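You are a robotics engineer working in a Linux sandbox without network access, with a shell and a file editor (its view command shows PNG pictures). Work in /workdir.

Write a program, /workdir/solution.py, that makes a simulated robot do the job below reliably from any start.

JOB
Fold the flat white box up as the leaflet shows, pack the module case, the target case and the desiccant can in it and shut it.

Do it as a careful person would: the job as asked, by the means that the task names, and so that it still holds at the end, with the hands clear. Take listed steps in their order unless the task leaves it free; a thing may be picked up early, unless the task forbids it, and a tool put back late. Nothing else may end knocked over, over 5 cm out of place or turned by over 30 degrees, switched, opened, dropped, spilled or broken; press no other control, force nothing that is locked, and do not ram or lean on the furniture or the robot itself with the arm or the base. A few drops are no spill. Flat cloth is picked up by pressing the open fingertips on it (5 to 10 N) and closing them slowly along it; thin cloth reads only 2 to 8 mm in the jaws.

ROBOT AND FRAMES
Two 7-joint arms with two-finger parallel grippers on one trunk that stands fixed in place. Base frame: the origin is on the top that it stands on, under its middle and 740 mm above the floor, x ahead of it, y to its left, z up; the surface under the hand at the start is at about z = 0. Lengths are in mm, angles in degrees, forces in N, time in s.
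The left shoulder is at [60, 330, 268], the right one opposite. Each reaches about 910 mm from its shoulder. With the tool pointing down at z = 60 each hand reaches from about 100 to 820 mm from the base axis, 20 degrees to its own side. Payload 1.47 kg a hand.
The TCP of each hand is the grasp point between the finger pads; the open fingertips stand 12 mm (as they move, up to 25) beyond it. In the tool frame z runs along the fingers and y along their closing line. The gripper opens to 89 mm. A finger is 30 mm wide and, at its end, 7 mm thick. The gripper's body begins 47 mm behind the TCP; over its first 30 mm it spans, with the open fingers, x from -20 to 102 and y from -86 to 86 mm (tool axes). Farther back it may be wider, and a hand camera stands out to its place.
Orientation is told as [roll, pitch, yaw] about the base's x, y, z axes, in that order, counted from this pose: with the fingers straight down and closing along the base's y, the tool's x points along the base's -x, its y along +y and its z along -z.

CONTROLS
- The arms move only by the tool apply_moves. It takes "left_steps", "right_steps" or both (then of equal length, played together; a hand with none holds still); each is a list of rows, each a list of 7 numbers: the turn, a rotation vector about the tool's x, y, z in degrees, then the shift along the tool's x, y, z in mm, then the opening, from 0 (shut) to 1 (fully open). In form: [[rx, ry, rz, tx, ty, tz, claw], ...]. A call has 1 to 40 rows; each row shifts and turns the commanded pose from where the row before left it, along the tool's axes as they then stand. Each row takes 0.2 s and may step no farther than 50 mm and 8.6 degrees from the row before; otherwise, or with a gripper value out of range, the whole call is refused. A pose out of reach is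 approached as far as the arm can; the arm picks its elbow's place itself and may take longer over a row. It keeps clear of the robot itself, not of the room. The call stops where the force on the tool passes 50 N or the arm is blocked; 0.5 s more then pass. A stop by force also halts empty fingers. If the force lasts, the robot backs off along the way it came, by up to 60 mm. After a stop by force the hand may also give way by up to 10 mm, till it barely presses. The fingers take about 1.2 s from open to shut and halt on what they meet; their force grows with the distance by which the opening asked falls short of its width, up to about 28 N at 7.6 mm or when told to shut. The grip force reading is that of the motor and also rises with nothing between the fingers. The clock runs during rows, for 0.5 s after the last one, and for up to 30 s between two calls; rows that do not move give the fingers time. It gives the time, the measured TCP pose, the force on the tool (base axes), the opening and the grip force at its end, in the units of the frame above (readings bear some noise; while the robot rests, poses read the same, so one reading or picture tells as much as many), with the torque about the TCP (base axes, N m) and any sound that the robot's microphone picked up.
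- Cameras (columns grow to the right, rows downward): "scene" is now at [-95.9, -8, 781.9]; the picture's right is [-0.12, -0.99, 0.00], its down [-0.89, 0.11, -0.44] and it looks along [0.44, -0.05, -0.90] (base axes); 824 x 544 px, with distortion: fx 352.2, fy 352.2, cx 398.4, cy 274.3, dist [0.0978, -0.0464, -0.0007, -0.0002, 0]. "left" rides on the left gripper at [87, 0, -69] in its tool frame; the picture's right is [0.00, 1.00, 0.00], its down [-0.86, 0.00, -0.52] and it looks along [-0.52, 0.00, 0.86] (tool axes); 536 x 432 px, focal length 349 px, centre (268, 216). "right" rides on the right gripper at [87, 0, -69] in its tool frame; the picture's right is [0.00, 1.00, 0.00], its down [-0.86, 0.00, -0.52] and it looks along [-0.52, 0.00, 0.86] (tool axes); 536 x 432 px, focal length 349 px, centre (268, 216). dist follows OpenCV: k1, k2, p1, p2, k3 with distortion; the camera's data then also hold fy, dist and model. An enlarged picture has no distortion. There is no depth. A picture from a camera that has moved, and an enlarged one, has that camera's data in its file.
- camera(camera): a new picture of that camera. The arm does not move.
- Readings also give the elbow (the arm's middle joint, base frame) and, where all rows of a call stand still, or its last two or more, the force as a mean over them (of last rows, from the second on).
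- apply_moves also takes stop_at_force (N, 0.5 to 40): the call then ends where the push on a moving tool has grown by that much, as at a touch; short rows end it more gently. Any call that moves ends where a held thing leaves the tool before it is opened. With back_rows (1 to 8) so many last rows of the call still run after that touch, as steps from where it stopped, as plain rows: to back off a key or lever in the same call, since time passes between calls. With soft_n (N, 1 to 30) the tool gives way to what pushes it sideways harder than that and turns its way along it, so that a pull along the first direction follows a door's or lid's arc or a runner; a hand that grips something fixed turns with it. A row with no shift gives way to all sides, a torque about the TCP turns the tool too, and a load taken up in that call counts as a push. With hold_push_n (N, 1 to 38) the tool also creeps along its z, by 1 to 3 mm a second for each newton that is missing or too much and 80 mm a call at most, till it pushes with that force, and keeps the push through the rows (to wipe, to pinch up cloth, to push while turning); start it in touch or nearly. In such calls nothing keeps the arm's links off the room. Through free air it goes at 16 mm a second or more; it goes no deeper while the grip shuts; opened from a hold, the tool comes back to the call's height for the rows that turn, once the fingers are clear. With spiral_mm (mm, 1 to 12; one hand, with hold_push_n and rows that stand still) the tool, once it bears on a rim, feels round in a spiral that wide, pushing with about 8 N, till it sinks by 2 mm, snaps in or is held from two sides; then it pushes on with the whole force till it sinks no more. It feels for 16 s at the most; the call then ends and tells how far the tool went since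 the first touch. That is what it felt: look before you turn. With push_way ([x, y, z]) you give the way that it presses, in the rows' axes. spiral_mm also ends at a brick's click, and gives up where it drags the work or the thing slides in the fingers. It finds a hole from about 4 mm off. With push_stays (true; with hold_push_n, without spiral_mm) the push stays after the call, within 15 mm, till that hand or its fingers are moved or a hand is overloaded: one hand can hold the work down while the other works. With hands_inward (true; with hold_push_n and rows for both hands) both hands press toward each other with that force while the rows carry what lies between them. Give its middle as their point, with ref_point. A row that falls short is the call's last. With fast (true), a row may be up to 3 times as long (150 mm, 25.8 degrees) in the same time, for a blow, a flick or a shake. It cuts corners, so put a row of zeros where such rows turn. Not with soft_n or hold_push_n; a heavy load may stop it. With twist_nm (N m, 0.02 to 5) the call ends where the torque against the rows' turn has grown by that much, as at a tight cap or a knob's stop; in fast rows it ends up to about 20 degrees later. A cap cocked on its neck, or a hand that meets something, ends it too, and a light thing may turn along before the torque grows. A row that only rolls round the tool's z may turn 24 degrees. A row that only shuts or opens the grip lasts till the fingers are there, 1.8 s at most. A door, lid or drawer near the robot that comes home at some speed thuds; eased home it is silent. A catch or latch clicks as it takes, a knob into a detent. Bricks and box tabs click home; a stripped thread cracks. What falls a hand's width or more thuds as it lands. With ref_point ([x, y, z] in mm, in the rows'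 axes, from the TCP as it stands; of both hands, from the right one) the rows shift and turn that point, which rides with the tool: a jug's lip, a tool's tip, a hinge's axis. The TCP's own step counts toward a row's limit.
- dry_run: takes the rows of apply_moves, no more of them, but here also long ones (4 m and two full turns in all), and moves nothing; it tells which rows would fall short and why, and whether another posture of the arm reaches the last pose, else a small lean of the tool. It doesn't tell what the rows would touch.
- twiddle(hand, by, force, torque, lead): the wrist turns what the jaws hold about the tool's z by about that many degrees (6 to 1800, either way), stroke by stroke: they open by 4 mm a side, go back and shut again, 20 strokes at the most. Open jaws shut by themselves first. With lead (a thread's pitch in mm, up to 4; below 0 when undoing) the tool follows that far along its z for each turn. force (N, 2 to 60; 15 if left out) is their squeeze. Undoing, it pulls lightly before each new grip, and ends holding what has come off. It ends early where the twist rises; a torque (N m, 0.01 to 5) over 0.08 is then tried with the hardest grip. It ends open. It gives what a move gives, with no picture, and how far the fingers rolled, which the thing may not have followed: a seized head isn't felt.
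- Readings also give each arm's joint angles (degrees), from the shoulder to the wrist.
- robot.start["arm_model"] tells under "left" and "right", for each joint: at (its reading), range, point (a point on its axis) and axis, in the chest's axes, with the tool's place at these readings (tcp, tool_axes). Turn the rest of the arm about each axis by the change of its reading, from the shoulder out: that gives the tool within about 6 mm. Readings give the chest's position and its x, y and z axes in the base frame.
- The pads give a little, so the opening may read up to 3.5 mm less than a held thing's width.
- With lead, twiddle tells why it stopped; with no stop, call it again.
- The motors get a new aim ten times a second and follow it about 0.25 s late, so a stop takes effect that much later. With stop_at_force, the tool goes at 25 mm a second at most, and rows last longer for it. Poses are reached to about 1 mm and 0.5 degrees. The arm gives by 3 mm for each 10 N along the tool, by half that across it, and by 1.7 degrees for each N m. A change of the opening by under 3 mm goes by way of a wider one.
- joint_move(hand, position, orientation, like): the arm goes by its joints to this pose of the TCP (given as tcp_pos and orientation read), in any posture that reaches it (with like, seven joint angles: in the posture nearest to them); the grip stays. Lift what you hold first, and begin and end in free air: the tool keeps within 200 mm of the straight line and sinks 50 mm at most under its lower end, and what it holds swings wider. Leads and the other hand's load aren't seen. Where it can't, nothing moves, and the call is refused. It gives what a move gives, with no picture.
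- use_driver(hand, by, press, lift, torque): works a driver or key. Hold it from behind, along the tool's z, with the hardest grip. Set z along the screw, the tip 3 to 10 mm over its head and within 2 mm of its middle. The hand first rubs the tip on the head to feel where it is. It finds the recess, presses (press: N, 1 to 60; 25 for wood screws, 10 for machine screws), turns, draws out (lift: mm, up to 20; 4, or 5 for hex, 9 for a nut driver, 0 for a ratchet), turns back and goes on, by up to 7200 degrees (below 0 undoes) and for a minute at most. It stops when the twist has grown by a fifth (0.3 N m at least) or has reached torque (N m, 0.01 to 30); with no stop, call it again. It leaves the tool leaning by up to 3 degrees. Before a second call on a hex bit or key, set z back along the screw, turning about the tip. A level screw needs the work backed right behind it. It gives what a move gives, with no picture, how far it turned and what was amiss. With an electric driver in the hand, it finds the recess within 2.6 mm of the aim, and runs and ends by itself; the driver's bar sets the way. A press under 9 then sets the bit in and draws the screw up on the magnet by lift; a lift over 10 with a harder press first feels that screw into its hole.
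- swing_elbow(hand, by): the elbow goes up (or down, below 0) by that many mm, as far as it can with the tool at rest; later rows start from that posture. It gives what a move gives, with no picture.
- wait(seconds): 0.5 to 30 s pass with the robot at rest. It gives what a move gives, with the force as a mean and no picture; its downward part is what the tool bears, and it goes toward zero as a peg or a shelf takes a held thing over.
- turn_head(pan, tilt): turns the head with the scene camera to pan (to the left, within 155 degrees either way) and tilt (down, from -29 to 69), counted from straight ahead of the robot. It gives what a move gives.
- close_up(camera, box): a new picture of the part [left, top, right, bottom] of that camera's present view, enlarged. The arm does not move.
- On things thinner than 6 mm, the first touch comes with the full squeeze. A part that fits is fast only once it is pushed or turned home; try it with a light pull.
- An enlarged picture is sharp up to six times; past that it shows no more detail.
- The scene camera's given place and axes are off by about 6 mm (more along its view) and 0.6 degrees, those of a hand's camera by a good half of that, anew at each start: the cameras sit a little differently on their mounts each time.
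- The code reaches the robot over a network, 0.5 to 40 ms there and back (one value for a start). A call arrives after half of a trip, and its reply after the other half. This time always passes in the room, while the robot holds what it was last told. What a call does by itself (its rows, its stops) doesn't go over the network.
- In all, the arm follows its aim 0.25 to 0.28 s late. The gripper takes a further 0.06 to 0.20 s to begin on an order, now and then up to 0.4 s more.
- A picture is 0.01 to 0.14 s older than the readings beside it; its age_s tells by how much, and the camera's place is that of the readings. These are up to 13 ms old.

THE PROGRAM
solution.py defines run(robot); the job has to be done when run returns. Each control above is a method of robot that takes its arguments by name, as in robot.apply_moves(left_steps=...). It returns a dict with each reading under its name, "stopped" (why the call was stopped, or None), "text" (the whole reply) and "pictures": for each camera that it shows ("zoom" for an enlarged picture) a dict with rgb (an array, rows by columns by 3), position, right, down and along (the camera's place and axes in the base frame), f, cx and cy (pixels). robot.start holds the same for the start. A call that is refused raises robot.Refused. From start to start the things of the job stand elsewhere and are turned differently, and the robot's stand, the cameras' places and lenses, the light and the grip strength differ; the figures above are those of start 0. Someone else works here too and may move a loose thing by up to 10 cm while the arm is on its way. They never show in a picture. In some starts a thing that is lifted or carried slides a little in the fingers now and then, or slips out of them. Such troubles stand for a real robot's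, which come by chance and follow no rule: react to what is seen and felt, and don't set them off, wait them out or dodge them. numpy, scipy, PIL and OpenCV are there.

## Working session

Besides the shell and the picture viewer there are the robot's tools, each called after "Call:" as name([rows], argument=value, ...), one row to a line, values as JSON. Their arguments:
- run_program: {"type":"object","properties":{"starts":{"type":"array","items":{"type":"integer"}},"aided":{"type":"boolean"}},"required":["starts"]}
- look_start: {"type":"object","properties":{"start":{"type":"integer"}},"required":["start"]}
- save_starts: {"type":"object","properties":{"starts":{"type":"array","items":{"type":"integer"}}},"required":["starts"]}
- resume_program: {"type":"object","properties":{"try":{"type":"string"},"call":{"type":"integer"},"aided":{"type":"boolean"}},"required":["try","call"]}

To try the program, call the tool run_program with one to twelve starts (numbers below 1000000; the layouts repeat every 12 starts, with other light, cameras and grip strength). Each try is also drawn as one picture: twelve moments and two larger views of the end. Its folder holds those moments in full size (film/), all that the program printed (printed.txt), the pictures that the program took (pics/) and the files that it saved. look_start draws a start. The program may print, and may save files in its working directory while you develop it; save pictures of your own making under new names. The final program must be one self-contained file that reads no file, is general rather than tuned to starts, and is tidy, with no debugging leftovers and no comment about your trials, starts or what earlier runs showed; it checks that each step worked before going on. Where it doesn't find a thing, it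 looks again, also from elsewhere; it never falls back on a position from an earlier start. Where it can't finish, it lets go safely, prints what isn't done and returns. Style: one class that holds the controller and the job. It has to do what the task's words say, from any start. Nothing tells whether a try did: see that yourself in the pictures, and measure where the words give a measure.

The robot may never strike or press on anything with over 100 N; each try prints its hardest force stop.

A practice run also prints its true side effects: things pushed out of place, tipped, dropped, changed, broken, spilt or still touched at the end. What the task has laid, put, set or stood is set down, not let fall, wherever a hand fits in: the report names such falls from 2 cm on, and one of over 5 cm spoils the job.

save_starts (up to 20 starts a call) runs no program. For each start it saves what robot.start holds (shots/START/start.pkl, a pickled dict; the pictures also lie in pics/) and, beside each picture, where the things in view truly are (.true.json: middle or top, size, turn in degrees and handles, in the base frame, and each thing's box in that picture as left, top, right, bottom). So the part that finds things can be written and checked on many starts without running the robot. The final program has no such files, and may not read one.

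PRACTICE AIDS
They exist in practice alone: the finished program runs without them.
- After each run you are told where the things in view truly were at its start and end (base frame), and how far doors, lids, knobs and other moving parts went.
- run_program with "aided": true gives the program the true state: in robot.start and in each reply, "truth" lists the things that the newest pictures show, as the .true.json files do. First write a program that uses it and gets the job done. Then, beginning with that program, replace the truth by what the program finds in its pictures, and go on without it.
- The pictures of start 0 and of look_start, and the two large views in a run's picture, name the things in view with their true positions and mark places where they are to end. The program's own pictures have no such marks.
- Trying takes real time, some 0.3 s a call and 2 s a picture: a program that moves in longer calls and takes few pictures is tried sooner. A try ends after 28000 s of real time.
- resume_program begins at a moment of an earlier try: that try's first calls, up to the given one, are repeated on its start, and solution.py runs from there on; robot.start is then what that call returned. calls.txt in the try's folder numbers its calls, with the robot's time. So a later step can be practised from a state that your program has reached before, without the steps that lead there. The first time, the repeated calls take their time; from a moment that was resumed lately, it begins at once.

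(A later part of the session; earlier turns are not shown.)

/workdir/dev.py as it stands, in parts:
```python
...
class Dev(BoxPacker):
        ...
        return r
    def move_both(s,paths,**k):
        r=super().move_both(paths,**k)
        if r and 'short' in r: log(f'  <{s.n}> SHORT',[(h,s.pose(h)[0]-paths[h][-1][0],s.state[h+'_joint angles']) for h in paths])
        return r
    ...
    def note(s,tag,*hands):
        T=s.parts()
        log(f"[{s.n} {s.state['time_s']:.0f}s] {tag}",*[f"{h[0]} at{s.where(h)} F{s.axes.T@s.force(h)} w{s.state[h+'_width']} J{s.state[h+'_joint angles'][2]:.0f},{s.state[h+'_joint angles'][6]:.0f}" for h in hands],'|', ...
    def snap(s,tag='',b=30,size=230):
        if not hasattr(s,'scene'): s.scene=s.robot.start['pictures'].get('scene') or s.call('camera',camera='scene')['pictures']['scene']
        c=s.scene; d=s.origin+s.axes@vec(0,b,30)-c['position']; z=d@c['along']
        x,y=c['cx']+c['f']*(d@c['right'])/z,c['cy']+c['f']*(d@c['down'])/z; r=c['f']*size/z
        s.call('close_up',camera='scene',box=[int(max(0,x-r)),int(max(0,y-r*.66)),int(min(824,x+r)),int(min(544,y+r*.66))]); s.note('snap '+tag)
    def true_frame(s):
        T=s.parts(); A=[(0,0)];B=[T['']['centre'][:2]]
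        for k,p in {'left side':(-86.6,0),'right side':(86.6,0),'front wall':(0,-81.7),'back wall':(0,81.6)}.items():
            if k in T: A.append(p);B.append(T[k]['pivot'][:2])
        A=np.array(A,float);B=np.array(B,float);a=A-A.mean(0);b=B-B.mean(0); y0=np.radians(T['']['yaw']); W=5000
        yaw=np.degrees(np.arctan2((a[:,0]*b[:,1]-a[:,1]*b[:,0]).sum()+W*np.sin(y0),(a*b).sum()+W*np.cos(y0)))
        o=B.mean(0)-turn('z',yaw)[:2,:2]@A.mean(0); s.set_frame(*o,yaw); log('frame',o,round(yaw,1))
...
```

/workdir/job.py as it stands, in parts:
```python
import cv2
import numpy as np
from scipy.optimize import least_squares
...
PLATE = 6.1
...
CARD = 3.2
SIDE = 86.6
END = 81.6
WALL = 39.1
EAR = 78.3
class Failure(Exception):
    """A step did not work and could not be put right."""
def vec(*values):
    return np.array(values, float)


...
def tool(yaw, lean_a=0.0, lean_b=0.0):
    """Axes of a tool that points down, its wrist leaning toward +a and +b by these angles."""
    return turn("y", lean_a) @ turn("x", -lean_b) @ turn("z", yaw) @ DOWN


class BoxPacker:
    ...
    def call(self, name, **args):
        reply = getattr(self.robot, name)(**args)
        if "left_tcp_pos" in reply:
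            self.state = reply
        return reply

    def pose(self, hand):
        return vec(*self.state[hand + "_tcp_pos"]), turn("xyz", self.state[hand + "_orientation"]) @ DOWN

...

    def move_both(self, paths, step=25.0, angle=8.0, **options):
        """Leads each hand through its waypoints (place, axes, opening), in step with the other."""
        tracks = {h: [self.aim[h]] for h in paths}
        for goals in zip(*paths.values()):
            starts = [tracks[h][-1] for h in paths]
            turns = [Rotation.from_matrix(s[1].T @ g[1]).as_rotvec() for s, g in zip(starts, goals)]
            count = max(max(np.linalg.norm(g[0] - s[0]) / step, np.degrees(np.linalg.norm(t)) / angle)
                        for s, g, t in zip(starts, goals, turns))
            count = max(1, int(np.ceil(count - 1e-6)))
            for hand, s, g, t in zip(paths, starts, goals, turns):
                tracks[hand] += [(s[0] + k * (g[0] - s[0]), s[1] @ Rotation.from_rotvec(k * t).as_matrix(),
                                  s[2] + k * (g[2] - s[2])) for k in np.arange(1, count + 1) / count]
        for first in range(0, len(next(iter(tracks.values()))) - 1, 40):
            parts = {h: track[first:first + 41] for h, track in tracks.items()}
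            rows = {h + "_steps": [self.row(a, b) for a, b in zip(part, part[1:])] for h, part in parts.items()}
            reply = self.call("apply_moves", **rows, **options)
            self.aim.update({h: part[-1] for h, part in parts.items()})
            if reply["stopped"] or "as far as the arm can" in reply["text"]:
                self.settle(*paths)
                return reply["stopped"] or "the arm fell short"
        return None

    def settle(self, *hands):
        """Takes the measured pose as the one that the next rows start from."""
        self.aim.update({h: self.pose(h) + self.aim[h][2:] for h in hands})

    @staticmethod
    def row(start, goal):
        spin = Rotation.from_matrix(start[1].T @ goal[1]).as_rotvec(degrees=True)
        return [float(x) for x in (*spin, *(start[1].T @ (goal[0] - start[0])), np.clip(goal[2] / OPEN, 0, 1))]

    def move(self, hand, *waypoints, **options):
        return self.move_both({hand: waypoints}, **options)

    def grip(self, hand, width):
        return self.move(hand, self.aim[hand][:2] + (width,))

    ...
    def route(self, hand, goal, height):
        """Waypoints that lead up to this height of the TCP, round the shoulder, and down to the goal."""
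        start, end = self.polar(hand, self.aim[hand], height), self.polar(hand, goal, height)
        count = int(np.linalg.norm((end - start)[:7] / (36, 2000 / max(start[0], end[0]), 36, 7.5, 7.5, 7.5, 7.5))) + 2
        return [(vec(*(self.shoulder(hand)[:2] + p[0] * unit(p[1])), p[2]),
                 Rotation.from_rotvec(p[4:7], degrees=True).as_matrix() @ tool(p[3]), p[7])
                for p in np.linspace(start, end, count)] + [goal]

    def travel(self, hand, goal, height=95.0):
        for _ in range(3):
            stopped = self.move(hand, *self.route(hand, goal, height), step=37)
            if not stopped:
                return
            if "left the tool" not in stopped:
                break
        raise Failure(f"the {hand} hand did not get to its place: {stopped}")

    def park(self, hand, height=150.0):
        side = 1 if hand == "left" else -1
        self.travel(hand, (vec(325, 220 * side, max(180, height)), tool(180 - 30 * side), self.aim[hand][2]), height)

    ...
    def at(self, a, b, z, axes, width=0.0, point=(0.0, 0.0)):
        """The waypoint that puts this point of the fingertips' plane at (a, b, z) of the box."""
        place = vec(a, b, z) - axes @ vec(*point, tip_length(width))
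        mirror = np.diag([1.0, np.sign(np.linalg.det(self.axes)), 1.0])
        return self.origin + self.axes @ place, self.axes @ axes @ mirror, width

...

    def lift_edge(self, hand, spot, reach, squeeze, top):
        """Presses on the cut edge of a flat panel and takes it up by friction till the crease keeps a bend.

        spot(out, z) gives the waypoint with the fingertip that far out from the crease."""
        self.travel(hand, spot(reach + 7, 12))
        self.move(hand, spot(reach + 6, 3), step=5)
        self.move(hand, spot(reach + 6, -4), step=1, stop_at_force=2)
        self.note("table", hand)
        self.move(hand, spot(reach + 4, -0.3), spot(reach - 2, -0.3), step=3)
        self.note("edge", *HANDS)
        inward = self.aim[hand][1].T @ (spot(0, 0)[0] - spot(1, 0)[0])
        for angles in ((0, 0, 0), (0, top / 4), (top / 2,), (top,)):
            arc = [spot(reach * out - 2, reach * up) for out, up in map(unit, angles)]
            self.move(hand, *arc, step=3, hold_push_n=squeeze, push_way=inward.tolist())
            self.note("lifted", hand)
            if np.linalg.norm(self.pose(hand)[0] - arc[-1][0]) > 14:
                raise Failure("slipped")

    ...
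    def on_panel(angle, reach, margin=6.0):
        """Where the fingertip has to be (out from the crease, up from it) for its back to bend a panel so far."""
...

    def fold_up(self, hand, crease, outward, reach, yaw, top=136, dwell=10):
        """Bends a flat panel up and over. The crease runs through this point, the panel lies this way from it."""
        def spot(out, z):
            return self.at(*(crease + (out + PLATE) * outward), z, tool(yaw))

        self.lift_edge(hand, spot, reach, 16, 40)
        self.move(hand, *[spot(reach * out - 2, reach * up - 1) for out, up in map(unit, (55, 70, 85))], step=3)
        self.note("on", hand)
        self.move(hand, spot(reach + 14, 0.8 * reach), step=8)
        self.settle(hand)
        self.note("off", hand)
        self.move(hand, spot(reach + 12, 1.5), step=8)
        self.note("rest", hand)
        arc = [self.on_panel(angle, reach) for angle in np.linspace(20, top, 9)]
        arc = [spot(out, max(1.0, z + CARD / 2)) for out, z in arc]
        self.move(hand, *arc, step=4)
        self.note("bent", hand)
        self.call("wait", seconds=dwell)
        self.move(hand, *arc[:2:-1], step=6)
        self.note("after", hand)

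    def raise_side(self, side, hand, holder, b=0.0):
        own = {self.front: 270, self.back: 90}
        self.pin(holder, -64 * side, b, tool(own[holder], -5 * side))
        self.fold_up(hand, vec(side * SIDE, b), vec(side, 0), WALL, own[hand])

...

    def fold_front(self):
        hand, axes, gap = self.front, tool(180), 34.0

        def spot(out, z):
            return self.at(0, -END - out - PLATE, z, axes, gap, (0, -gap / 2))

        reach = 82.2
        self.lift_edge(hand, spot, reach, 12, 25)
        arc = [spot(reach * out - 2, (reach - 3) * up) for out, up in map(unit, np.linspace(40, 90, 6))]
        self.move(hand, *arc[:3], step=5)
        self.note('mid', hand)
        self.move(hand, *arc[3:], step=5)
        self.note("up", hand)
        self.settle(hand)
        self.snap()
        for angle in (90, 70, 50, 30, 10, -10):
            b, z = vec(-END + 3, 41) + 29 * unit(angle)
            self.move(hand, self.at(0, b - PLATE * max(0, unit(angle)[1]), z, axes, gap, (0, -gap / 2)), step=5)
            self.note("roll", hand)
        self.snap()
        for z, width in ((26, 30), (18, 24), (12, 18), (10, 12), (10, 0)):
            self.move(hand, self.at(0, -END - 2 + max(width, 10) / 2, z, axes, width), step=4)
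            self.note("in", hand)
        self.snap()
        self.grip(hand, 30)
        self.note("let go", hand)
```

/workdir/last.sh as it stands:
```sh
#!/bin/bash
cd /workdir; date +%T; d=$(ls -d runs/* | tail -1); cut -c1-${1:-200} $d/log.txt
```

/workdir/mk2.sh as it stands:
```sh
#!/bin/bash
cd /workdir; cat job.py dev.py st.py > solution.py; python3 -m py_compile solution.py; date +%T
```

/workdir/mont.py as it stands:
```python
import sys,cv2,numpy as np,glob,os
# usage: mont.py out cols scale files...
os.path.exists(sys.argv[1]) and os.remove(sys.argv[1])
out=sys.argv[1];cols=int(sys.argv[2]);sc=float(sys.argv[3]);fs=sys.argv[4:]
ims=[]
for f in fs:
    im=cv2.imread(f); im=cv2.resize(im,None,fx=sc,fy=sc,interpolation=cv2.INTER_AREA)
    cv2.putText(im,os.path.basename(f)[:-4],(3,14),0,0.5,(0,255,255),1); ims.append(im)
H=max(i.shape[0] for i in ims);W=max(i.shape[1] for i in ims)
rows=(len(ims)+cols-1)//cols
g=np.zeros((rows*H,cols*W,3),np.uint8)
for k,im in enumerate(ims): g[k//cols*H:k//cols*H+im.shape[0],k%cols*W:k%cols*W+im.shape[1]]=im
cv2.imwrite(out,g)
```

Call:
resume_program(try="022_start5", call=81, aided=true)

```text
start 5: the program ran to its end; ended at 244 s after 30 calls; force stops 0; side effects: sample box is still touched; picture: runs/025_start5/film.png
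truly, at the start (base frame, mm): flat white box middle [151.0, 62.0, 2.0], turned 4.0 degrees; module case middle [413.0, -608.0, 10.0], turned -53.0 degrees; flat white box inside top [151.0, 63.0, 3.0], turned 4.0 degrees; target case middle [367.0, -454.0, 11.0], turned -54.0 degrees; desiccant can middle [248.0, -412.0, 16.0], turned 45.0 degrees; leaflet middle [507.0, 48.0, 133.0], turned -96.0 degrees; flat white box right front ear middle [264.0, -33.0, 2.0], turned to 0.0 degrees (shut 90.0, open 0.0); flat white box right side middle [257.0, 69.0, 2.0], turned to 0.0 degrees (shut 90.0, open 0.0); flat white box inner wall middle [162.0, -85.0, 2.0], turned to 0.0 degrees (shut 90.0, open 0.0); flat white box wall top middle [160.0, -62.0, 2.0], turned to 0.0 degrees (shut 90.0, open 0.0); flat white box front wall middle [158.0, -39.0, 2.0], turned to -0.0 degrees (shut 90.0, open 0.0); hex key middle [499.0, -352.0, 1.0], turned -78.0 degrees; flat white box right back ear middle [249.0, 170.0, 2.0], turned to 0.0 degrees (shut 90.0, open 0.0); test socket middle [182.0, -979.0, 6.0], turned -84.0 degrees; test socket middle [100.0, -979.0, 6.0], turned -95.0 degrees; hex key middle [259.0, -412.0, 2.0], turned -104.0 degrees
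truly, at the end (base frame, mm): flat white box middle [251.0, 12.0, 1.0], turned -1.0 degrees; flat white box inside top [251.0, 13.0, 3.0], turned -1.0 degrees; desiccant can middle [248.0, -412.0, 16.0], turned 45.0 degrees; flat white box inner wall middle [249.0, -135.0, 3.0], turned to 0.9 degrees (shut 90.0, open 0.0); flat white box back wall middle [252.0, 113.0, 1.0], turned to 0.2 degrees (shut 90.0, open 0.0); flat white box wall top middle [250.0, -112.0, 2.0], turned to 0.8 degrees (shut 90.0, open 0.0); flat white box left back ear middle [183.0, 93.0, 25.0], turned to 83.6 degrees (shut 90.0, open 0.0); flat white box right back ear middle [321.0, 94.0, 25.0], turned to 77.7 degrees (shut 90.0, open 0.0); flat white box front wall middle [250.0, -90.0, 2.0], turned to 0.9 degrees (shut 90.0, open 0.0); flat white box left side middle [160.0, 13.0, 21.0], turned to 77.7 degrees (shut 90.0, open 0.0); flat white box right side middle [342.0, 11.0, 21.0], turned to 76.7 degrees (shut 90.0, open 0.0); flat white box right front ear middle [319.0, -76.0, 26.0], turned to 69.7 degrees (shut 90.0, open 0.0); flat white box left front ear middle [183.0, -70.0, 26.0], turned to 80.1 degrees (shut 90.0, open 0.0); flat white box lid middle [253.0, 209.0, 2.0], turned to -0.1 degrees (shut 90.0, open 0.0); flat white box left lid wing middle [156.0, 212.0, 2.0], turned to 0.0 degrees (shut 90.0, open 0.0); flat white box lid flap middle [254.0, 300.0, 2.0], turned to 0.0 degrees (shut 90.0, open 0.0)
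truly, parts that move: flat white box right front ear turns from 90 (shut) to 0 (open) degrees: 0 at the start, 0 to 69.7 on the way, 69.7 at the end; flat white box right side turns from 90 (shut) to 0 (open) degrees: 0 at the start, 0 to 76.7 on the way, 76.7 at the end; flat white box inner wall turns from 90 (shut) to 0 (open) degrees: 0 at the start, -0.1 to 4.7 on the way, 0.9 at the end; flat white box wall top turns from 90 (shut) to 0 (open) degrees: 0 at the start, 0 to 4.9 on the way, 0.8 at the end; flat white box front wall turns from 90 (shut) to 0 (open) degrees: -0 at the start, -0 to 1.2 on the way, 0.9 at the end; flat white box right back ear turns from 90 (shut) to 0 (open) degrees: 0 at the start, 0 to 77.7 on the way, 77.7 at the end; flat white box back wall turns from 90 (shut) to 0 (open) degrees: 0.2 at the start, 0.2 to 0.2 on the way, 0.2 at the end; flat white box left back ear turns from 90 (shut) to 0 (open) degrees: 83.7 at the start, 83.6 to 83.7 on the way, 83.6 at the end
```

```bash
cd /workdir; ./last.sh | sed 's/LS=7.*LB=84//'; python3 mont.py pics/m.png 2 0.6 $(ls runs/025*/pics/*zoom.png | tail -4)
```

```text
14:08:25
[83 216s] snap  |  RB=78 [252, 10, 1] 0.0 0
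frame [251.6  10. ] -0.1
[85 221s] table[-0.2, -0.3, 179.6] r at[  -1.  -192.9    0.2] F[0.9 0.1 0.1] w34.2 J10,33 |  RB=78 [252, 10, 1] 0.0 0
[86 223s] 3[0.2, 0.1, -179.7] r at[  -0.6 -189.3    0.1] F[-0.5  0.2  3.7] w33.6 J11,34 |  RB=78 [252, 10, 1] 0.0 0
[87 224s] 0[0.4, 0.1, -179.8] r at[  -0.6 -187.7    0. ] F[ 0.9 -2.7  4. ] w34.5 J11,34 |  RB=78 [252, 10, 1] 0.0 0
[88 225s] -3[0.7, 0.0, -179.9] r at[  -0.6 -186.8   -0.1] F[ 0.6 -6.8  5.5] w35.3 J12,35 |  RB=78 [252, 10, 1] 0.0 0
[89 226s] -6[0.9, 0.0, -179.9] r at[  -1.2 -183.8    0.1] F[ 0.  -7.   6.2] w35.3 J12,36 |  RB=78 [252, 10, 1] 0.0 0
[90 227s] -9[0.9, 0.0, -180.0] r at[  -1.  -181.1   -0.2] F[-0.8 -8.9  6.8] w35.9 J12,36 |  RB=78 [252, 10, 1] 0.0 0
[92 227s] z1[0.3, 0.2, -179.7] r at[   0.6 -177.7    1.2] F[ 0.9 -0.8  2.1] w34.4 J12,36 |  RB=78 [252, 10, 1] 0.0 0
[93 228s] z3[0.2, 0.2, -179.8] r at[  -0.6 -177.6    2.9] F[-1.4 -1.3  1.2] w33.7 J12,35 |  RB=78 [252, 10, 1] 0.0 0
[94 229s] z6[0.2, 0.2, -179.8] r at[  -0.4 -177.6    5.2] F[-1.  -0.3 -1.1] w33.7 J12,35 |  RB=78 [252, 10, 1] 0.0 0
[95 230s] z10[0.2, 0.2, -179.8] r at[  -0.4 -177.3    9.4] F[ 0.2 -0.4 -0.2] w33.7 J12,35 |  RB=78 [252, 10, 1] 0.0 0
[99 234s] table[0.2, 0.2, -179.8] r at[  -0.2 -176.4   -0.1] F[ 1.   0.1 -0.1] w0.0 J12,36 |  RB=78 [252, 10, 1] 0.0 0
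[100 235s] 3[0.4, 0.1, 179.7] r at[   0.1 -174.2   -0.2] F[-1.2 -3.9  4.6] w0.0 J13,37 |  RB=78 [252, 10, 1] 0.0 0
[101 236s] 0[0.4, 0.1, 179.7] r at[  -0.  -171.3    0. ] F[ 0.5 -4.4  4.5] w0.0 J13,37 |  RB=78 [252, 10, 1] 0.0 0
[102 237s] -3[0.7, 0.1, 179.4] r at[  -0.  -170.    -0.2] F[  3.1 -12.3   6.3] w0.0 J14,38 |  RB=78 [252, 10, 1] 0.0 0
[103 238s] -6[1.0, 0.1, 179.3] r at[  -0.1 -169.2   -0.1] F[  3.5 -17.1   9. ] w0.0 J14,39 |  RB=78 [252, 10, 1] 0.0 0
[104 239s] -9[1.0, -0.1, 179.1] r at[  -0.3 -168.9   -0.2] F[  4.5 -21.9   9.9] w0.0 J14,39 |  RB=78 [252, 10, 1] 0.0 0
[106 240s] z1[0.9, -0.1, 179.3] r at[  -0.9 -168.2   -0.2] F[  2.4 -17.7   3.9] w0.0 J14,39 |  RB=78 [251, 11, 1] 0.0 0
[107 241s] z3[0.9, -0.2, 179.3] r at[  -1.9 -167.9    0.7] F[  2.8 -16.8   0.2] w0.0 J14,39 |  RB=78 [251, 11, 1] 0.0 0
[108 242s] z6[0.9, -0.3, 179.4] r at[  -2.1 -167.2    4. ] F[  2.6 -14.9   0.9] w0.0 J14,39 |  RB=78 WT=3 IW=3 [251, 12, 1] -1.0 0
[109 243s] z10[0.8, -0.3, 179.3] r at[  -2.1 -167.     8. ] F[  2.9 -13.8   1.2] w0.0 J14,38 |  RB=78 WT=5 IW=5 [251, 12, 1] -1.0 0
```

View /workdir/pics/m.png

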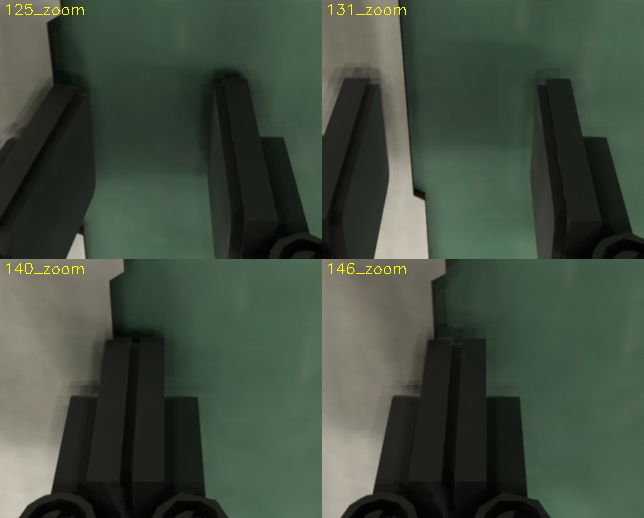

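```bash
cd /workdir
python3 - <<'E'
s=open('job.py').read()
a=s.index('    def lift_edge('); b=s.index('    @staticmethod\n    def on_panel')
s=s[:a]+'''    def lift_edge(self, hand, spot, reach, squeeze, top=85.0):
        """Presses on the edge of a flat panel and takes it up by friction till the crease keeps a bend.

        spot(out, z) gives the waypoint with the fingertip that far out from the crease."""
        def arc(*angles):
            return [spot(reach * out - 2, reach * up - 0.3) for out, up in map(unit, angles)]

        self.travel(hand, spot(reach + 9, 10))
        self.move(hand, spot(reach + 7, 2.5), step=5)
        self.move(hand, spot(reach + 7, -4), step=1, stop_at_force=2)
        self.move(hand, spot(reach + 4, -0.3), *arc(0), step=3)
        self.note("edge", hand)
        inward = self.aim[hand][1].T @ (spot(0, 0)[0] - spot(1, 0)[0])
        self.move(hand, *arc(0, 0, 0, 0, 13, 26, 38), step=3, hold_push_n=squeeze, push_way=inward.tolist())
        self.note("lifted", hand)
        if np.linalg.norm(self.pose(hand)[0] - self.aim[hand][0]) > 14:
            raise Failure("slipped")
        self.move(hand, *arc(*np.linspace(54, top, 3)), step=3)
        self.note("on", hand)

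'''+s[b:]
a=s.index('    def fold_up('); b=s.index('    def raise_side')
s=s[:a]+'''    def edge_spot(self, crease, outward, yaw):
        def spot(out, z):
            return self.at(*(crease + (out + PLATE) * outward), z, tool(yaw))
        return spot

    def fold_up(self, hand, spot, reach, top=136, dwell=10, squeeze=16, rise=0):
        """Bends a flat panel up and over."""
        self.lift_edge(hand, spot, reach, squeeze)
        self.move(hand, spot(reach + 14, 0.8 * reach), step=8)
        self.settle(hand)
        self.move(hand, spot(reach + 12, 1.5), step=8)
        self.note("rest", hand)
        arc = [self.on_panel(angle, reach) + (0, rise * angle / top) for angle in np.linspace(20, top, 9)]
        arc = [spot(out, max(1.0, z + CARD / 2)) for out, z in arc]
        self.move(hand, *arc, step=4)
        self.note("bent", hand)
        self.call("wait", seconds=dwell)
        self.move(hand, *arc[:2:-1], step=6)
        self.note("after", hand)

'''+s[b:]
s=s.replace("self.fold_up(hand, vec(side * SIDE, b), vec(side, 0), WALL, own[hand])","self.fold_up(hand, self.edge_spot(vec(side * SIDE, b), vec(side, 0), own[hand]), WALL)")
a=s.index('    def fold_front(')
s=s[:a]+'''    def raise_front(self):
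        hand = self.front
        self.fold_up(hand, self.edge_spot(vec(0, -124.2), vec(0, -1), 180), 39.6, 165, 6, 13, 6.6)
        self.snap()
        spot = self.edge_spot(vec(0, -END), vec(0, -1), 180)
        self.lift_edge(hand, spot, 46, 16, 80)
        self.snap()
        self.call("wait", seconds=3)
        self.move(hand, spot(50, 40), step=8)
        self.settle(hand)
        self.note("front rest", hand)

    def roll_in(self):
        hand = self.front

        def outer(b, z, lean, width):
            return self.at(0, b, z, tool(180, 0, -lean), width, (0, width / 2))

        face = -END - CARD / 2 + 1.5
        self.travel(hand, outer(-125, 14, 25, 70))
        self.move(hand, outer(-105, 18, 25, 70), outer(-93, 27, 25, 70), outer(face, 30, 25, 70), step=4)
        self.note("upright", hand)
        self.snap()
        self.move(hand, outer(face, 30, 25, 39), step=2)
        self.note("over", hand)
        for z, lean, width in ((25, 13, 34), (19, 0, 28), (13, 0, 19), (11, 0, 12)):
            self.move(hand, outer(face, z, lean, width), step=2, angle=2)
            self.note("in", hand)
        self.move(hand, self.at(0, -EAR, 11, tool(180), 9)[:2] + (0.0,))
        self.call("wait", seconds=1)
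        self.note("shut", hand)
        self.snap()
        self.grip(hand, 30)
        self.note("let go", hand)
'''
open('job.py','w').write(s)
E
cat > st.py <<'E'
def stage(robot):
    c=Dev(robot,80); c.origin=vec(250,10,0); c.snap(); c.true_frame()
    c.raise_front(); c.roll_in()
    c.park('right'); c.snap()
E
./mk2.sh
```

```text
14:13:41
```

Call:
resume_program(try="022_start5", call=81, aided=true)

```text
start 5: the program ran to its end; ended at 284 s after 36 calls; force stops 1, the hardest at 50 N; side effects: sample box is still touched; sample box front is still touched; sample box inner is still touched; picture: runs/026_start5/film.png
truly, at the start (base frame, mm): flat white box middle [151.0, 62.0, 2.0], turned 4.0 degrees; module case middle [413.0, -608.0, 10.0], turned -53.0 degrees; flat white box inside top [151.0, 63.0, 3.0], turned 4.0 degrees; target case middle [367.0, -454.0, 11.0], turned -54.0 degrees; desiccant can middle [248.0, -412.0, 16.0], turned 45.0 degrees; leaflet middle [507.0, 48.0, 133.0], turned -96.0 degrees; flat white box right front ear middle [264.0, -33.0, 2.0], turned to 0.0 degrees (shut 90.0, open 0.0); flat white box right side middle [257.0, 69.0, 2.0], turned to 0.0 degrees (shut 90.0, open 0.0); flat white box inner wall middle [162.0, -85.0, 2.0], turned to 0.0 degrees (shut 90.0, open 0.0); flat white box wall top middle [160.0, -62.0, 2.0], turned to 0.0 degrees (shut 90.0, open 0.0); flat white box front wall middle [158.0, -39.0, 2.0], turned to -0.0 degrees (shut 90.0, open 0.0); hex key middle [499.0, -352.0, 1.0], turned -78.0 degrees; flat white box right back ear middle [249.0, 170.0, 2.0], turned to 0.0 degrees (shut 90.0, open 0.0); test socket middle [182.0, -979.0, 6.0], turned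 -84.0 degrees; test socket middle [100.0, -979.0, 6.0], turned -95.0 degrees; hex key middle [259.0, -412.0, 2.0], turned -104.0 degrees
truly, at the end (base frame, mm): flat white box middle [253.0, 10.0, 8.0], turned -1.0 degrees; module case middle [413.0, -608.0, 10.0], turned -53.0 degrees; flat white box inside top [253.0, 11.0, 9.0], turned -1.0 degrees; target case middle [367.0, -454.0, 11.0], turned -54.0 degrees; desiccant can middle [248.0, -412.0, 16.0], turned 45.0 degrees; flat white box inner wall middle [251.0, -60.0, 55.0], turned to 20.5 degrees (shut 90.0, open 0.0); flat white box wall top middle [251.0, -82.0, 51.0], turned to 80.4 degrees (shut 90.0, open 0.0); flat white box front wall middle [251.0, -79.0, 31.0], turned to 66.6 degrees (shut 90.0, open 0.0); flat white box back wall middle [254.0, 111.0, 3.0], turned to 2.5 degrees (shut 90.0, open 0.0); flat white box right front ear middle [316.0, -68.0, 35.0], turned to 89.6 degrees (shut 90.0, open 0.0); flat white box left back ear middle [186.0, 92.0, 24.0], turned to 83.5 degrees (shut 90.0, open 0.0); flat white box left front ear middle [187.0, -67.0, 34.0], turned to 89.7 degrees (shut 90.0, open 0.0); flat white box right back ear middle [321.0, 93.0, 26.0], turned to 77.6 degrees (shut 90.0, open 0.0); flat white box left side middle [164.0, 12.0, 26.0], turned to 82.7 degrees (shut 90.0, open 0.0); flat white box right side middle [341.0, 10.0, 28.0], turned to 82.7 degrees (shut 90.0, open 0.0); flat white box lid middle [255.0, 207.0, 3.0], turned to 1.0 degrees (shut 90.0, open 0.0)
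truly, parts that move: flat white box right front ear turns from 90 (shut) to 0 (open) degrees: 0 at the start, 0 to 102.8 on the way, 89.6 at the end; flat white box right side turns from 90 (shut) to 0 (open) degrees: 0 at the start, 0 to 92 on the way, 82.7 at the end; flat white box inner wall turns from 90 (shut) to 0 (open) degrees: 0 at the start, 0 to 28.4 on the way, 20.5 at the end; flat white box wall top turns from 90 (shut) to 0 (open) degrees: 0 at the start, 0 to 140.1 on the way, 80.4 at the end; flat white box front wall turns from 90 (shut) to 0 (open) degrees: -0 at the start, -0.1 to 82.2 on the way, 66.6 at the end; flat white box right back ear turns from 90 (shut) to 0 (open) degrees: 0 at the start, 0 to 77.7 on the way, 77.6 at the end; flat white box back wall turns from 90 (shut) to 0 (open) degrees: 0.2 at the start, 0.2 to 2.5 on the way, 2.5 at the end; flat white box left back ear turns from 90 (shut) to 0 (open) degrees: 83.7 at the start, 83.5 to 83.7 on the way, 83.5 at the end
```

```bash
cd /workdir; ./last.sh | sed 's/LB=84 RB=78//'
```

```text
14:17:01
[82 216s] snap  | LS=78 RS=77 LF=80 RF=70  [252, 10, 1] 0.0 0
frame [251.6  10. ] -0.1
[86 222s] edge r at[  -0.7 -170.2    0. ] F[ 1.7 -7.2  2.7] w0.0 J14,36 | LS=78 RS=77 LF=80 RF=70  [252, 10, 1] 0.0 0
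[87 226s] lifted r at[  -1.3 -163.7   23.7] F[  1.3 -12.9   3.2] w0.0 J14,37 | LS=78 RS=77 LF=80 RF=70  FW=6 WT=12 IW=11 [251, 10, 1] 0.0 0
[88 228s] on r at[  -0.8 -131.7   40.7] F[-1.1 -4.   2.6] w0.0 J17,40 | LS=78 RS=77 LF=80 RF=70  FW=3 WT=70 IW=14 [251, 10, 1] 0.0 0
[90 232s] rest r at[   0.5 -181.1    1.8] F[-0.3 -0.6  1.2] w0.0 J13,34 | LS=78 RS=77 LF=80 RF=70  WT=33 IW=3 [251, 10, 1] 0.0 0
[91 238s] bent r at[   0.5 -106.8   14.9] F[-1.6 -5.   2.5] w0.0 J21,46 | LS=78 RS=77 LF=90 RF=90  WT=139 IW=10 [251, 10, 1] 0.0 0
[93 248s] after r at[  -0.9 -145.5   28.7] F[0.5 0.1 0.6] w0.0 J16,39 | LS=78 RS=77 LF=80 RF=70  WT=82 IW=4 [251, 11, 1] 0.0 0
[94 248s] snap  | LS=78 RS=77 LF=80 RF=70  WT=82 IW=4 [251, 11, 1] 0.0 0
[98 252s] edge r at[  -0.1 -134.    -0.2] F[ 2.4 -5.6  1.7] w0.0 J19,42 | LS=78 RS=77 LF=80 RF=70  WT=96 IW=4 [251, 11, 1] 0.0 0
[99 256s] lifted r at[  -1.2 -113.    28.5] F[ 0.6 -8.9  5.2] w0.0 J20,44 | LS=77 RS=76 LF=87 RF=88  FW=48 WT=100 IW=2 [251, 11, 1] 0.0 0
[100 259s] on r at[ -0.1 -81.9  46.1] F[ 0.3 -3.4  2.1] w0.0 J23,48 | LS=77 RS=77 LF=96 RF=97  FW=80 WT=73 IW=2 [251, 11, 1] 0.0 0
[101 259s] snap  | LS=77 RS=77 LF=96 RF=97  FW=80 WT=73 IW=2 [251, 11, 1] 0.0 0
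[103 265s] front rest r at[  -0.3 -123.5   41. ] F[ 0.4 -0.3 -0.7] w0.0 J19,41 | LS=78 RS=77 LF=80 RF=73  FW=43 WT=82 IW=2 [251, 11, 1] 0.0 0
[105 270s] upright r at[  0.2 -52.7  44.6] F[-1.6 -5.6  0.6] w71.8 J-14,-7 | LS=77 RS=74 LF=98 RF=101  FW=82 WT=69 IW=2 [251, 11, 1] 0.0 0
[106 270s] snap  | LS=77 RS=74 LF=98 RF=101  FW=82 WT=69 IW=2 [251, 11, 1] 0.0 0
[107 272s] over r at[  0.1 -65.9  38.6] F[ 0.7 -3.9  1. ] w47.3 J-14,-8 | LS=78 RS=77 LF=94 RF=96  FW=78 WT=73 IW=5 [251, 11, 1] 0.0 0
[108 274s] in r at[  0.3 -64.8  34.2] F[-2.8 -2.2  9.6] w45.7 J0,29 | LS=82 RS=81 LF=99 RF=103  FW=80 WT=77 IW=12 [251, 11, 1] 0.0 0
[109 276s] in r at[  0.6 -66.4  27. ] F[-6.4 -1.7 14. ] w44.8 J8,55 | LS=91 RS=91 LF=100 RF=102  FW=80 WT=95 IW=10 [251, 11, 1] 0.0 0
[110 278s] in r at[  0.7 -66.3  23.9] F[-6.2  4.5 17.7] w44.8 J8,54 | LS=92 RS=92 LF=100 RF=102  FW=80 WT=93 IW=16 [251, 11, 1] 0.0 0
[111 279s] in r at[  1.1 -66.5  21.5] F[-6.5 12.6 10.8] w44.4 J8,53 | LS=91 RS=92 LF=93 RF=95  FW=80 WT=90 IW=23 [251, 11, 1] 0.0 0
[113 281s] shut r at[  1.2 -67.8  20.6] F[-5.6 16.5  8.9] w44.1 J8,52 | LS=91 RS=92 LF=89 RF=89  FW=79 WT=88 IW=28 [251, 10, 1] 0.0 0
[114 281s] snap  | LS=91 RS=92 LF=89 RF=89  FW=79 WT=88 IW=28 [251, 10, 1] 0.0 0
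[115 282s] let go r at[  1.2 -67.5  20.7] F[-0.4  0.6  1.1] w44.1 J7,52 | LS=91 RS=92 LF=89 RF=89  FW=79 WT=88 IW=28 [251, 10, 1] 0.0 0
  <116> stopped in row 3 (left hand): the force on the tool passed its limit at 50 N (the readings are from after the stop); the commanded pose is now the measured one
FAIL the right hand did not get to its place: stopped in row 3 (left hand): the force on the tool passed its limit at 50 N (the readings are from after the stop); the commanded pose is now the measure
```

```bash
cd /workdir; python3 - <<'E'
s=open('job.py').read()
a=s.index('        face = -END - CARD / 2 + 1.5')
s=s[:a]+'''        face = -END - CARD / 2 + 5
        self.travel(hand, outer(-125, 14, 34, 64))
        self.move(hand, outer(-105, 18, 34, 64), outer(-93, 28, 34, 64), outer(face, 33, 34, 64), step=4)
        self.note("upright", hand)
        self.snap()
        self.move(hand, outer(face, 33, 34, 39), step=2)
        self.note("over", hand)
        for z, lean, width in ((29, 23, 36), (26, 12, 33), (22, 0, 29), (16, 0, 22), (12, 0, 14)):
            self.move(hand, outer(face - 1, z, lean, width), step=2, angle=2)
            self.note("in", hand)
            self.call("camera", camera=hand)
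        self.move(hand, self.at(0, -EAR, 11, tool(180), 9)[:2] + (0.0,))
        self.call("wait", seconds=1)
        self.note("shut", hand)
        self.call("camera", camera=hand)
        self.grip(hand, 60)
        self.note("let go", hand)
'''
open('job.py','w').write(s)
E
cat > st.py <<'E'
def stage(robot):
    c=Dev(robot,103); c.origin=vec(250,10,0); c.snap(); c.true_frame()
    c.roll_in()
    c.park('right'); c.snap()
E
./mk2.sh
```

```text
14:21:41
```

Call:
resume_program(try="026_start5", call=103, aided=true)

```text
start 5: the program ran to its end; ended at 287 s after 22 calls; force stops 0; side effects: sample box is still touched; picture: runs/027_start5/film.png
truly, at the start (base frame, mm): flat white box middle [151.0, 62.0, 2.0], turned 4.0 degrees; module case middle [413.0, -608.0, 10.0], turned -53.0 degrees; flat white box inside top [151.0, 63.0, 3.0], turned 4.0 degrees; target case middle [367.0, -454.0, 11.0], turned -54.0 degrees; desiccant can middle [248.0, -412.0, 16.0], turned 45.0 degrees; leaflet middle [507.0, 48.0, 133.0], turned -96.0 degrees; flat white box right front ear middle [264.0, -33.0, 2.0], turned to 0.0 degrees (shut 90.0, open 0.0); flat white box right side middle [257.0, 69.0, 2.0], turned to 0.0 degrees (shut 90.0, open 0.0); flat white box inner wall middle [162.0, -85.0, 2.0], turned to 0.0 degrees (shut 90.0, open 0.0); flat white box wall top middle [160.0, -62.0, 2.0], turned to 0.0 degrees (shut 90.0, open 0.0); flat white box front wall middle [158.0, -39.0, 2.0], turned to -0.0 degrees (shut 90.0, open 0.0); hex key middle [499.0, -352.0, 1.0], turned -78.0 degrees; flat white box right back ear middle [249.0, 170.0, 2.0], turned to 0.0 degrees (shut 90.0, open 0.0); test socket middle [182.0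, -979.0, 6.0], turned -84.0 degrees; test socket middle [100.0, -979.0, 6.0], turned -95.0 degrees; hex key middle [259.0, -412.0, 2.0], turned -104.0 degrees
truly, at the end (base frame, mm): flat white box middle [251.0, 11.0, 1.0], turned 0.0 degrees; module case middle [413.0, -608.0, 10.0], turned -53.0 degrees; flat white box inside top [251.0, 13.0, 3.0], turned 0.0 degrees; target case middle [367.0, -454.0, 11.0], turned -54.0 degrees; desiccant can middle [248.0, -412.0, 16.0], turned 45.0 degrees; flat white box back wall middle [252.0, 112.0, 2.0], turned to 0.2 degrees (shut 90.0, open 0.0); flat white box left back ear middle [185.0, 92.0, 23.0], turned to 83.6 degrees (shut 90.0, open 0.0); flat white box right back ear middle [319.0, 94.0, 23.0], turned to 77.6 degrees (shut 90.0, open 0.0); flat white box left side middle [163.0, 11.0, 21.0], turned to 83.8 degrees (shut 90.0, open 0.0); flat white box right side middle [340.0, 10.0, 21.0], turned to 83.8 degrees (shut 90.0, open 0.0); flat white box inner wall middle [251.0, -71.0, 44.0], turned to 34.6 degrees (shut 90.0, open 0.0); flat white box front wall middle [251.0, -82.0, 17.0], turned to 53.7 degrees (shut 90.0, open 0.0); flat white box left front ear middle [186.0, -70.0, 23.0], turned to 82.5 degrees (shut 90.0, open 0.0); flat white box right front ear middle [316.0, -71.0, 23.0], turned to 82.5 degrees (shut 90.0, open 0.0); flat white box wall top middle [251.0, -92.0, 36.0], turned to 75.6 degrees (shut 90.0, open 0.0); flat white box lid middle [252.0, 208.0, 2.0], turned to -0.2 degrees (shut 90.0, open 0.0)
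truly, parts that move: flat white box right front ear turns from 90 (shut) to 0 (open) degrees: 0 at the start, 0 to 117.8 on the way, 82.5 at the end; flat white box right side turns from 90 (shut) to 0 (open) degrees: 0 at the start, 0 to 89.4 on the way, 83.8 at the end; flat white box inner wall turns from 90 (shut) to 0 (open) degrees: 0 at the start, 0 to 66.6 on the way, 34.6 at the end; flat white box wall top turns from 90 (shut) to 0 (open) degrees: 0 at the start, 0 to 140.1 on the way, 75.6 at the end; flat white box front wall turns from 90 (shut) to 0 (open) degrees: -0 at the start, -0.1 to 93.8 on the way, 53.7 at the end; flat white box right back ear turns from 90 (shut) to 0 (open) degrees: 0 at the start, 0 to 77.7 on the way, 77.6 at the end; flat white box back wall turns from 90 (shut) to 0 (open) degrees: 0.2 at the start, 0.2 to 0.2 on the way, 0.2 at the end; flat white box left back ear turns from 90 (shut) to 0 (open) degrees: 83.7 at the start, 83.6 to 83.7 on the way, 83.6 at the end
```

```bash
cd /workdir; ./last.sh | sed 's/LB=84 RB=78//'; python3 mont.py pics/m.png 3 0.7 $(ls runs/027*/pics/*right.png | tail -6)
```

```text
14:25:45
[105 263s] snap  | LS=77 RS=77 LF=96  FW=80 WT=73 IW=2 [251, 11, 1] 0.0 0
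frame [251.4  10.6] -0.3
[107 269s] upright r at[ -0.4 -53.   49.6] F[ 1.6 -6.  -4.2] w66.0 J-11,-35 | LS=78 RS=76 LF=110  FW=92 WT=63 IW=2 [251, 11, 1] 0.0 0
[108 269s] snap  | LS=78 RS=76 LF=110  FW=92 WT=63 IW=2 [251, 11, 1] 0.0 0
[109 271s] over r at[ -0.1 -62.8  43.6] F[ 0.2 -4.1 -2. ] w40.4 J-12,-36 | LS=78 RS=76 LF=113  FW=94 WT=62 IW=3 [251, 11, 1] 0.0 0
[110 273s] in r at[ -0.1 -61.7  40.6] F[-5.2 -7.1 11.1] w39.0 J-5,-5 | LS=80 RS=80 LF=115  FW=94 WT=63 IW=14 [251, 11, 1] 0.0 0
[112 275s] in r at[  0.2 -61.5  38. ] F[-7.8 -9.3 19.4] w38.5 J6,30 | LS=82 RS=82 LF=114 RF=118  FW=93 WT=55 IW=36 [251, 11, 1] 0.0 0
[114 277s] in r at[  0.3 -57.8  34.9] F[-6.8 -2.4 23.5] w49.4 J12,53 | LS=83 RS=83 LF=114 RF=117  FW=93 WT=51 IW=45 [251, 11, 1] 0.0 0
[116 278s] in r at[  0.8 -58.   33.9] F[-11.2   3.   28.1] w50.0 J13,52 | LS=84 RS=84 LF=113 RF=117  FW=92 WT=52 IW=45 [251, 11, 1] 0.0 0
[118 280s] in r at[  1.  -57.5  30.3] F[-14.8   4.2  33.9] w52.8 J12,52 | LS=84 RS=85 LF=113 RF=116  FW=92 WT=52 IW=48 [251, 11, 1] 0.0 0
  <120> stopped in row 1 (right hand): the held thing left the tool; the commanded pose is now the measured one
[121 283s] shut r at[  1.5 -73.6  14.7] F[-1.4  2.5  3.8] w19.2 J12,52 | LS=89 RS=89 LF=89 RF=89  FW=88 WT=92 IW=67 [251, 11, 1] 0.0 0
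[123 284s] let go r at[  1.  -74.7  17.1] F[-0.5 -0.2 -0.7] w60.3 J12,52 | LS=84 RS=84 LF=83 RF=83  FW=54 WT=76 IW=35 [251, 11, 1] 0.0 0
[125 287s] snap  | LS=84 RS=84 LF=82 RF=82  FW=54 WT=76 IW=35 [251, 11, 1] 0.0 0
```

View /workdir/pics/m.png

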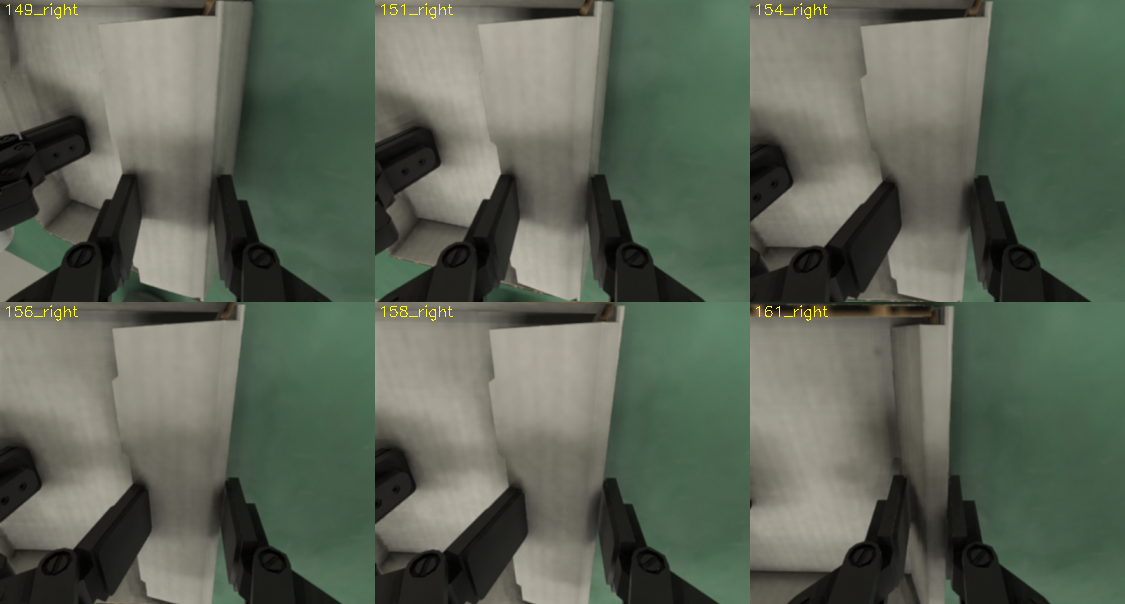

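```bash
cd /workdir
python3 - <<'E'
s=open('job.py').read()
s=s.replace("import cv2\n","import re\n\nimport cv2\n",1)
s=s.replace("def move_both(self, paths, step=25.0, angle=8.0, **options):","def move_both(self, paths, step=25.0, angle=8.0, laden=False, **options):")
s=s.replace('''                self.settle(*paths)
''','''                self.settle(*paths)
                slip = re.search(r"row (\\d+).*left the tool", reply["stopped"] or "")
                if slip and not laden:
                    rest = {h: track[first + int(slip[1]):] for h, track in tracks.items()}
                    return self.move_both(rest, step, angle, **options)
''')
a=s.index('    def travel('); b=s.index('    def park(')
s=s[:a]+'''    def travel(self, hand, goal, height=95.0):
        stopped = self.move(hand, *self.route(hand, goal, height), step=37)
        if stopped:
            raise Failure(f"the {hand} hand did not get to its place: {stopped}")

'''+s[b:]
s=s.replace('''        self.travel(hand, spot(reach + 9, 10))
        self.move(hand, spot(reach + 7, 2.5), step=5)
        self.move(hand, spot(reach + 7, -4), step=1, stop_at_force=2)
''','')
s=s.replace('''    def lift_edge(''','''    def touch_down(self, hand, spot, out):
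        self.travel(hand, spot(out + 2, 10))
        self.move(hand, spot(out, 2.5), step=5)
        self.move(hand, spot(out, -4), step=1, stop_at_force=2)

    def lift_edge(''',1)
s=s.replace('''        self.lift_edge(hand, spot, reach, squeeze)
''','''        self.touch_down(hand, spot, reach + 7)
        self.lift_edge(hand, spot, reach, squeeze)
''')
a=s.index('    def raise_front(')
s=s[:a]+'''    def raise_front(self):
        hand = self.front
        spot = self.edge_spot(vec(0, -121), vec(0, -1), 180)
        self.touch_down(hand, spot, 50)
        self.lift_edge(hand, spot, 42.8, 13, 80)
        self.move(hand, spot(56, 30), step=8)
        self.settle(hand)
        self.note("inner rest", hand)
        self.move(hand, spot(52, 2), spot(36, 4), spot(20, 10), spot(11, 8), spot(11, 2), step=6)
        self.note("under", hand)
        spot = self.edge_spot(vec(0, -END), vec(0, -1), 180)
        self.lift_edge(hand, spot, 42, 14, 88)
        self.snap()
        self.call("wait", seconds=4)
        self.move(hand, spot(55, 45), step=8)
        self.settle(hand)
        self.note("front rest", hand)

    def roll_in(self):
        hand = self.front

        def outer(b, z, lean, width):
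            return self.at(0, b, z, tool(180, 0, -lean), width, (0, width / 2))

        face = -END - CARD / 2 + 3
        self.travel(hand, outer(-155, 34, 42, 36), 70)
        self.move(hand, outer(-100, 34, 42, 36), step=6)
        self.note("half", hand)
        self.move(hand, outer(face, 34, 42, 36), step=4)
        self.note("upright", hand)
        self.snap()
        for z, lean, width in ((31, 28, 36), (27, 14, 34), (22, 0, 29), (16, 0, 22), (12, 0, 16)):
            self.move(hand, outer(face, z, lean, width), step=2, angle=2.5)
            self.note("in", hand)
            self.call("camera", camera=hand)
        self.move(hand, self.at(0, -EAR, 11, tool(180), 9)[:2] + (0.0,))
        self.call("wait", seconds=1)
        self.note("shut", hand)
        self.call("camera", camera=hand)
        self.grip(hand, 60)
        self.note("let go", hand)
'''
open('job.py','w').write(s)
d=open('dev.py').read()
d=d.replace("def move_both(s,paths,**k):\n        r=super().move_both(paths,**k)","def move_both(s,paths,*a,**k):\n        r=super().move_both(paths,*a,**k)")
d=d.replace("s.robot.start['pictures'].get('scene') or s.call('camera',camera='scene')['pictures']['scene']","s.robot.start['pictures'].get('scene') or s.call('camera',camera='scene')['pictures']['scene']")
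open('dev.py','w').write(d)
E
cat > st.py <<'E'
def stage(robot):
    c=Dev(robot,81); c.origin=vec(250,10,0); c.snap(); c.true_frame()
    c.raise_front(); c.roll_in()
    c.park('right'); c.snap()
E
./mk2.sh
```

```text
14:27:33
```

Call:
resume_program(try="022_start5", call=81, aided=true)

```text
start 5: the program ran to its end; ended at 241 s after 12 calls; force stops 1, the hardest at 54 N; side effects: sample box is still touched; sample box inner is still touched; picture: runs/028_start5/film.png
truly, at the start (base frame, mm): flat white box middle [151.0, 62.0, 2.0], turned 4.0 degrees; module case middle [413.0, -608.0, 10.0], turned -53.0 degrees; flat white box inside top [151.0, 63.0, 3.0], turned 4.0 degrees; target case middle [367.0, -454.0, 11.0], turned -54.0 degrees; desiccant can middle [248.0, -412.0, 16.0], turned 45.0 degrees; leaflet middle [507.0, 48.0, 133.0], turned -96.0 degrees; flat white box right front ear middle [264.0, -33.0, 2.0], turned to 0.0 degrees (shut 90.0, open 0.0); flat white box right side middle [257.0, 69.0, 2.0], turned to 0.0 degrees (shut 90.0, open 0.0); flat white box inner wall middle [162.0, -85.0, 2.0], turned to 0.0 degrees (shut 90.0, open 0.0); flat white box wall top middle [160.0, -62.0, 2.0], turned to 0.0 degrees (shut 90.0, open 0.0); flat white box front wall middle [158.0, -39.0, 2.0], turned to -0.0 degrees (shut 90.0, open 0.0); hex key middle [499.0, -352.0, 1.0], turned -78.0 degrees; flat white box right back ear middle [249.0, 170.0, 2.0], turned to 0.0 degrees (shut 90.0, open 0.0); test socket middle [182.0, -979.0, 6.0], turned -84.0 degrees; test socket middle [100.0, -979.0, 6.0], turned -95.0 degrees; hex key middle [259.0, -412.0, 2.0], turned -104.0 degrees
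truly, at the end (base frame, mm): flat white box middle [252.0, 62.0, 2.0], turned 0.0 degrees; module case middle [413.0, -608.0, 10.0], turned -53.0 degrees; flat white box inside top [252.0, 64.0, 3.0], turned 0.0 degrees; target case middle [367.0, -454.0, 11.0], turned -54.0 degrees; desiccant can middle [248.0, -412.0, 16.0], turned 45.0 degrees; flat white box inner wall middle [252.0, -70.0, 26.0], turned to 12.3 degrees (shut 90.0, open 0.0); flat white box wall top middle [252.0, -60.0, 6.0], turned to 50.6 degrees (shut 90.0, open 0.0); flat white box front wall middle [252.0, -39.0, 3.0], turned to 2.9 degrees (shut 90.0, open 0.0); flat white box left side middle [161.0, 62.0, 21.0], turned to 77.7 degrees (shut 90.0, open 0.0); flat white box right side middle [343.0, 62.0, 21.0], turned to 76.7 degrees (shut 90.0, open 0.0); flat white box right front ear middle [321.0, -24.0, 26.0], turned to 69.4 degrees (shut 90.0, open 0.0); flat white box left front ear middle [185.0, -20.0, 26.0], turned to 79.7 degrees (shut 90.0, open 0.0); flat white box left back ear middle [183.0, 143.0, 25.0], turned to 83.3 degrees (shut 90.0, open 0.0); flat white box back wall middle [252.0, 164.0, 2.0], turned to 0.0 degrees (shut 90.0, open 0.0); flat white box right back ear middle [322.0, 145.0, 25.0], turned to 77.3 degrees (shut 90.0, open 0.0); flat white box lid middle [252.0, 260.0, 2.0], turned to -0.0 degrees (shut 90.0, open 0.0)
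truly, parts that move: flat white box right front ear turns from 90 (shut) to 0 (open) degrees: 0 at the start, 0 to 69.7 on the way, 69.4 at the end; flat white box right side turns from 90 (shut) to 0 (open) degrees: 0 at the start, 0 to 76.7 on the way, 76.7 at the end; flat white box inner wall turns from 90 (shut) to 0 (open) degrees: 0 at the start, 0 to 12.3 on the way, 12.3 at the end; flat white box wall top turns from 90 (shut) to 0 (open) degrees: 0 at the start, 0 to 50.6 on the way, 50.6 at the end; flat white box front wall turns from 90 (shut) to 0 (open) degrees: -0 at the start, -0.1 to 7.1 on the way, 2.9 at the end; flat white box right back ear turns from 90 (shut) to 0 (open) degrees: 0 at the start, 0 to 77.7 on the way, 77.3 at the end; flat white box back wall turns from 90 (shut) to 0 (open) degrees: 0.2 at the start, 0 to 0.2 on the way, 0 at the end; flat white box left back ear turns from 90 (shut) to 0 (open) degrees: 83.7 at the start, 83.3 to 83.7 on the way, 83.3 at the end
```

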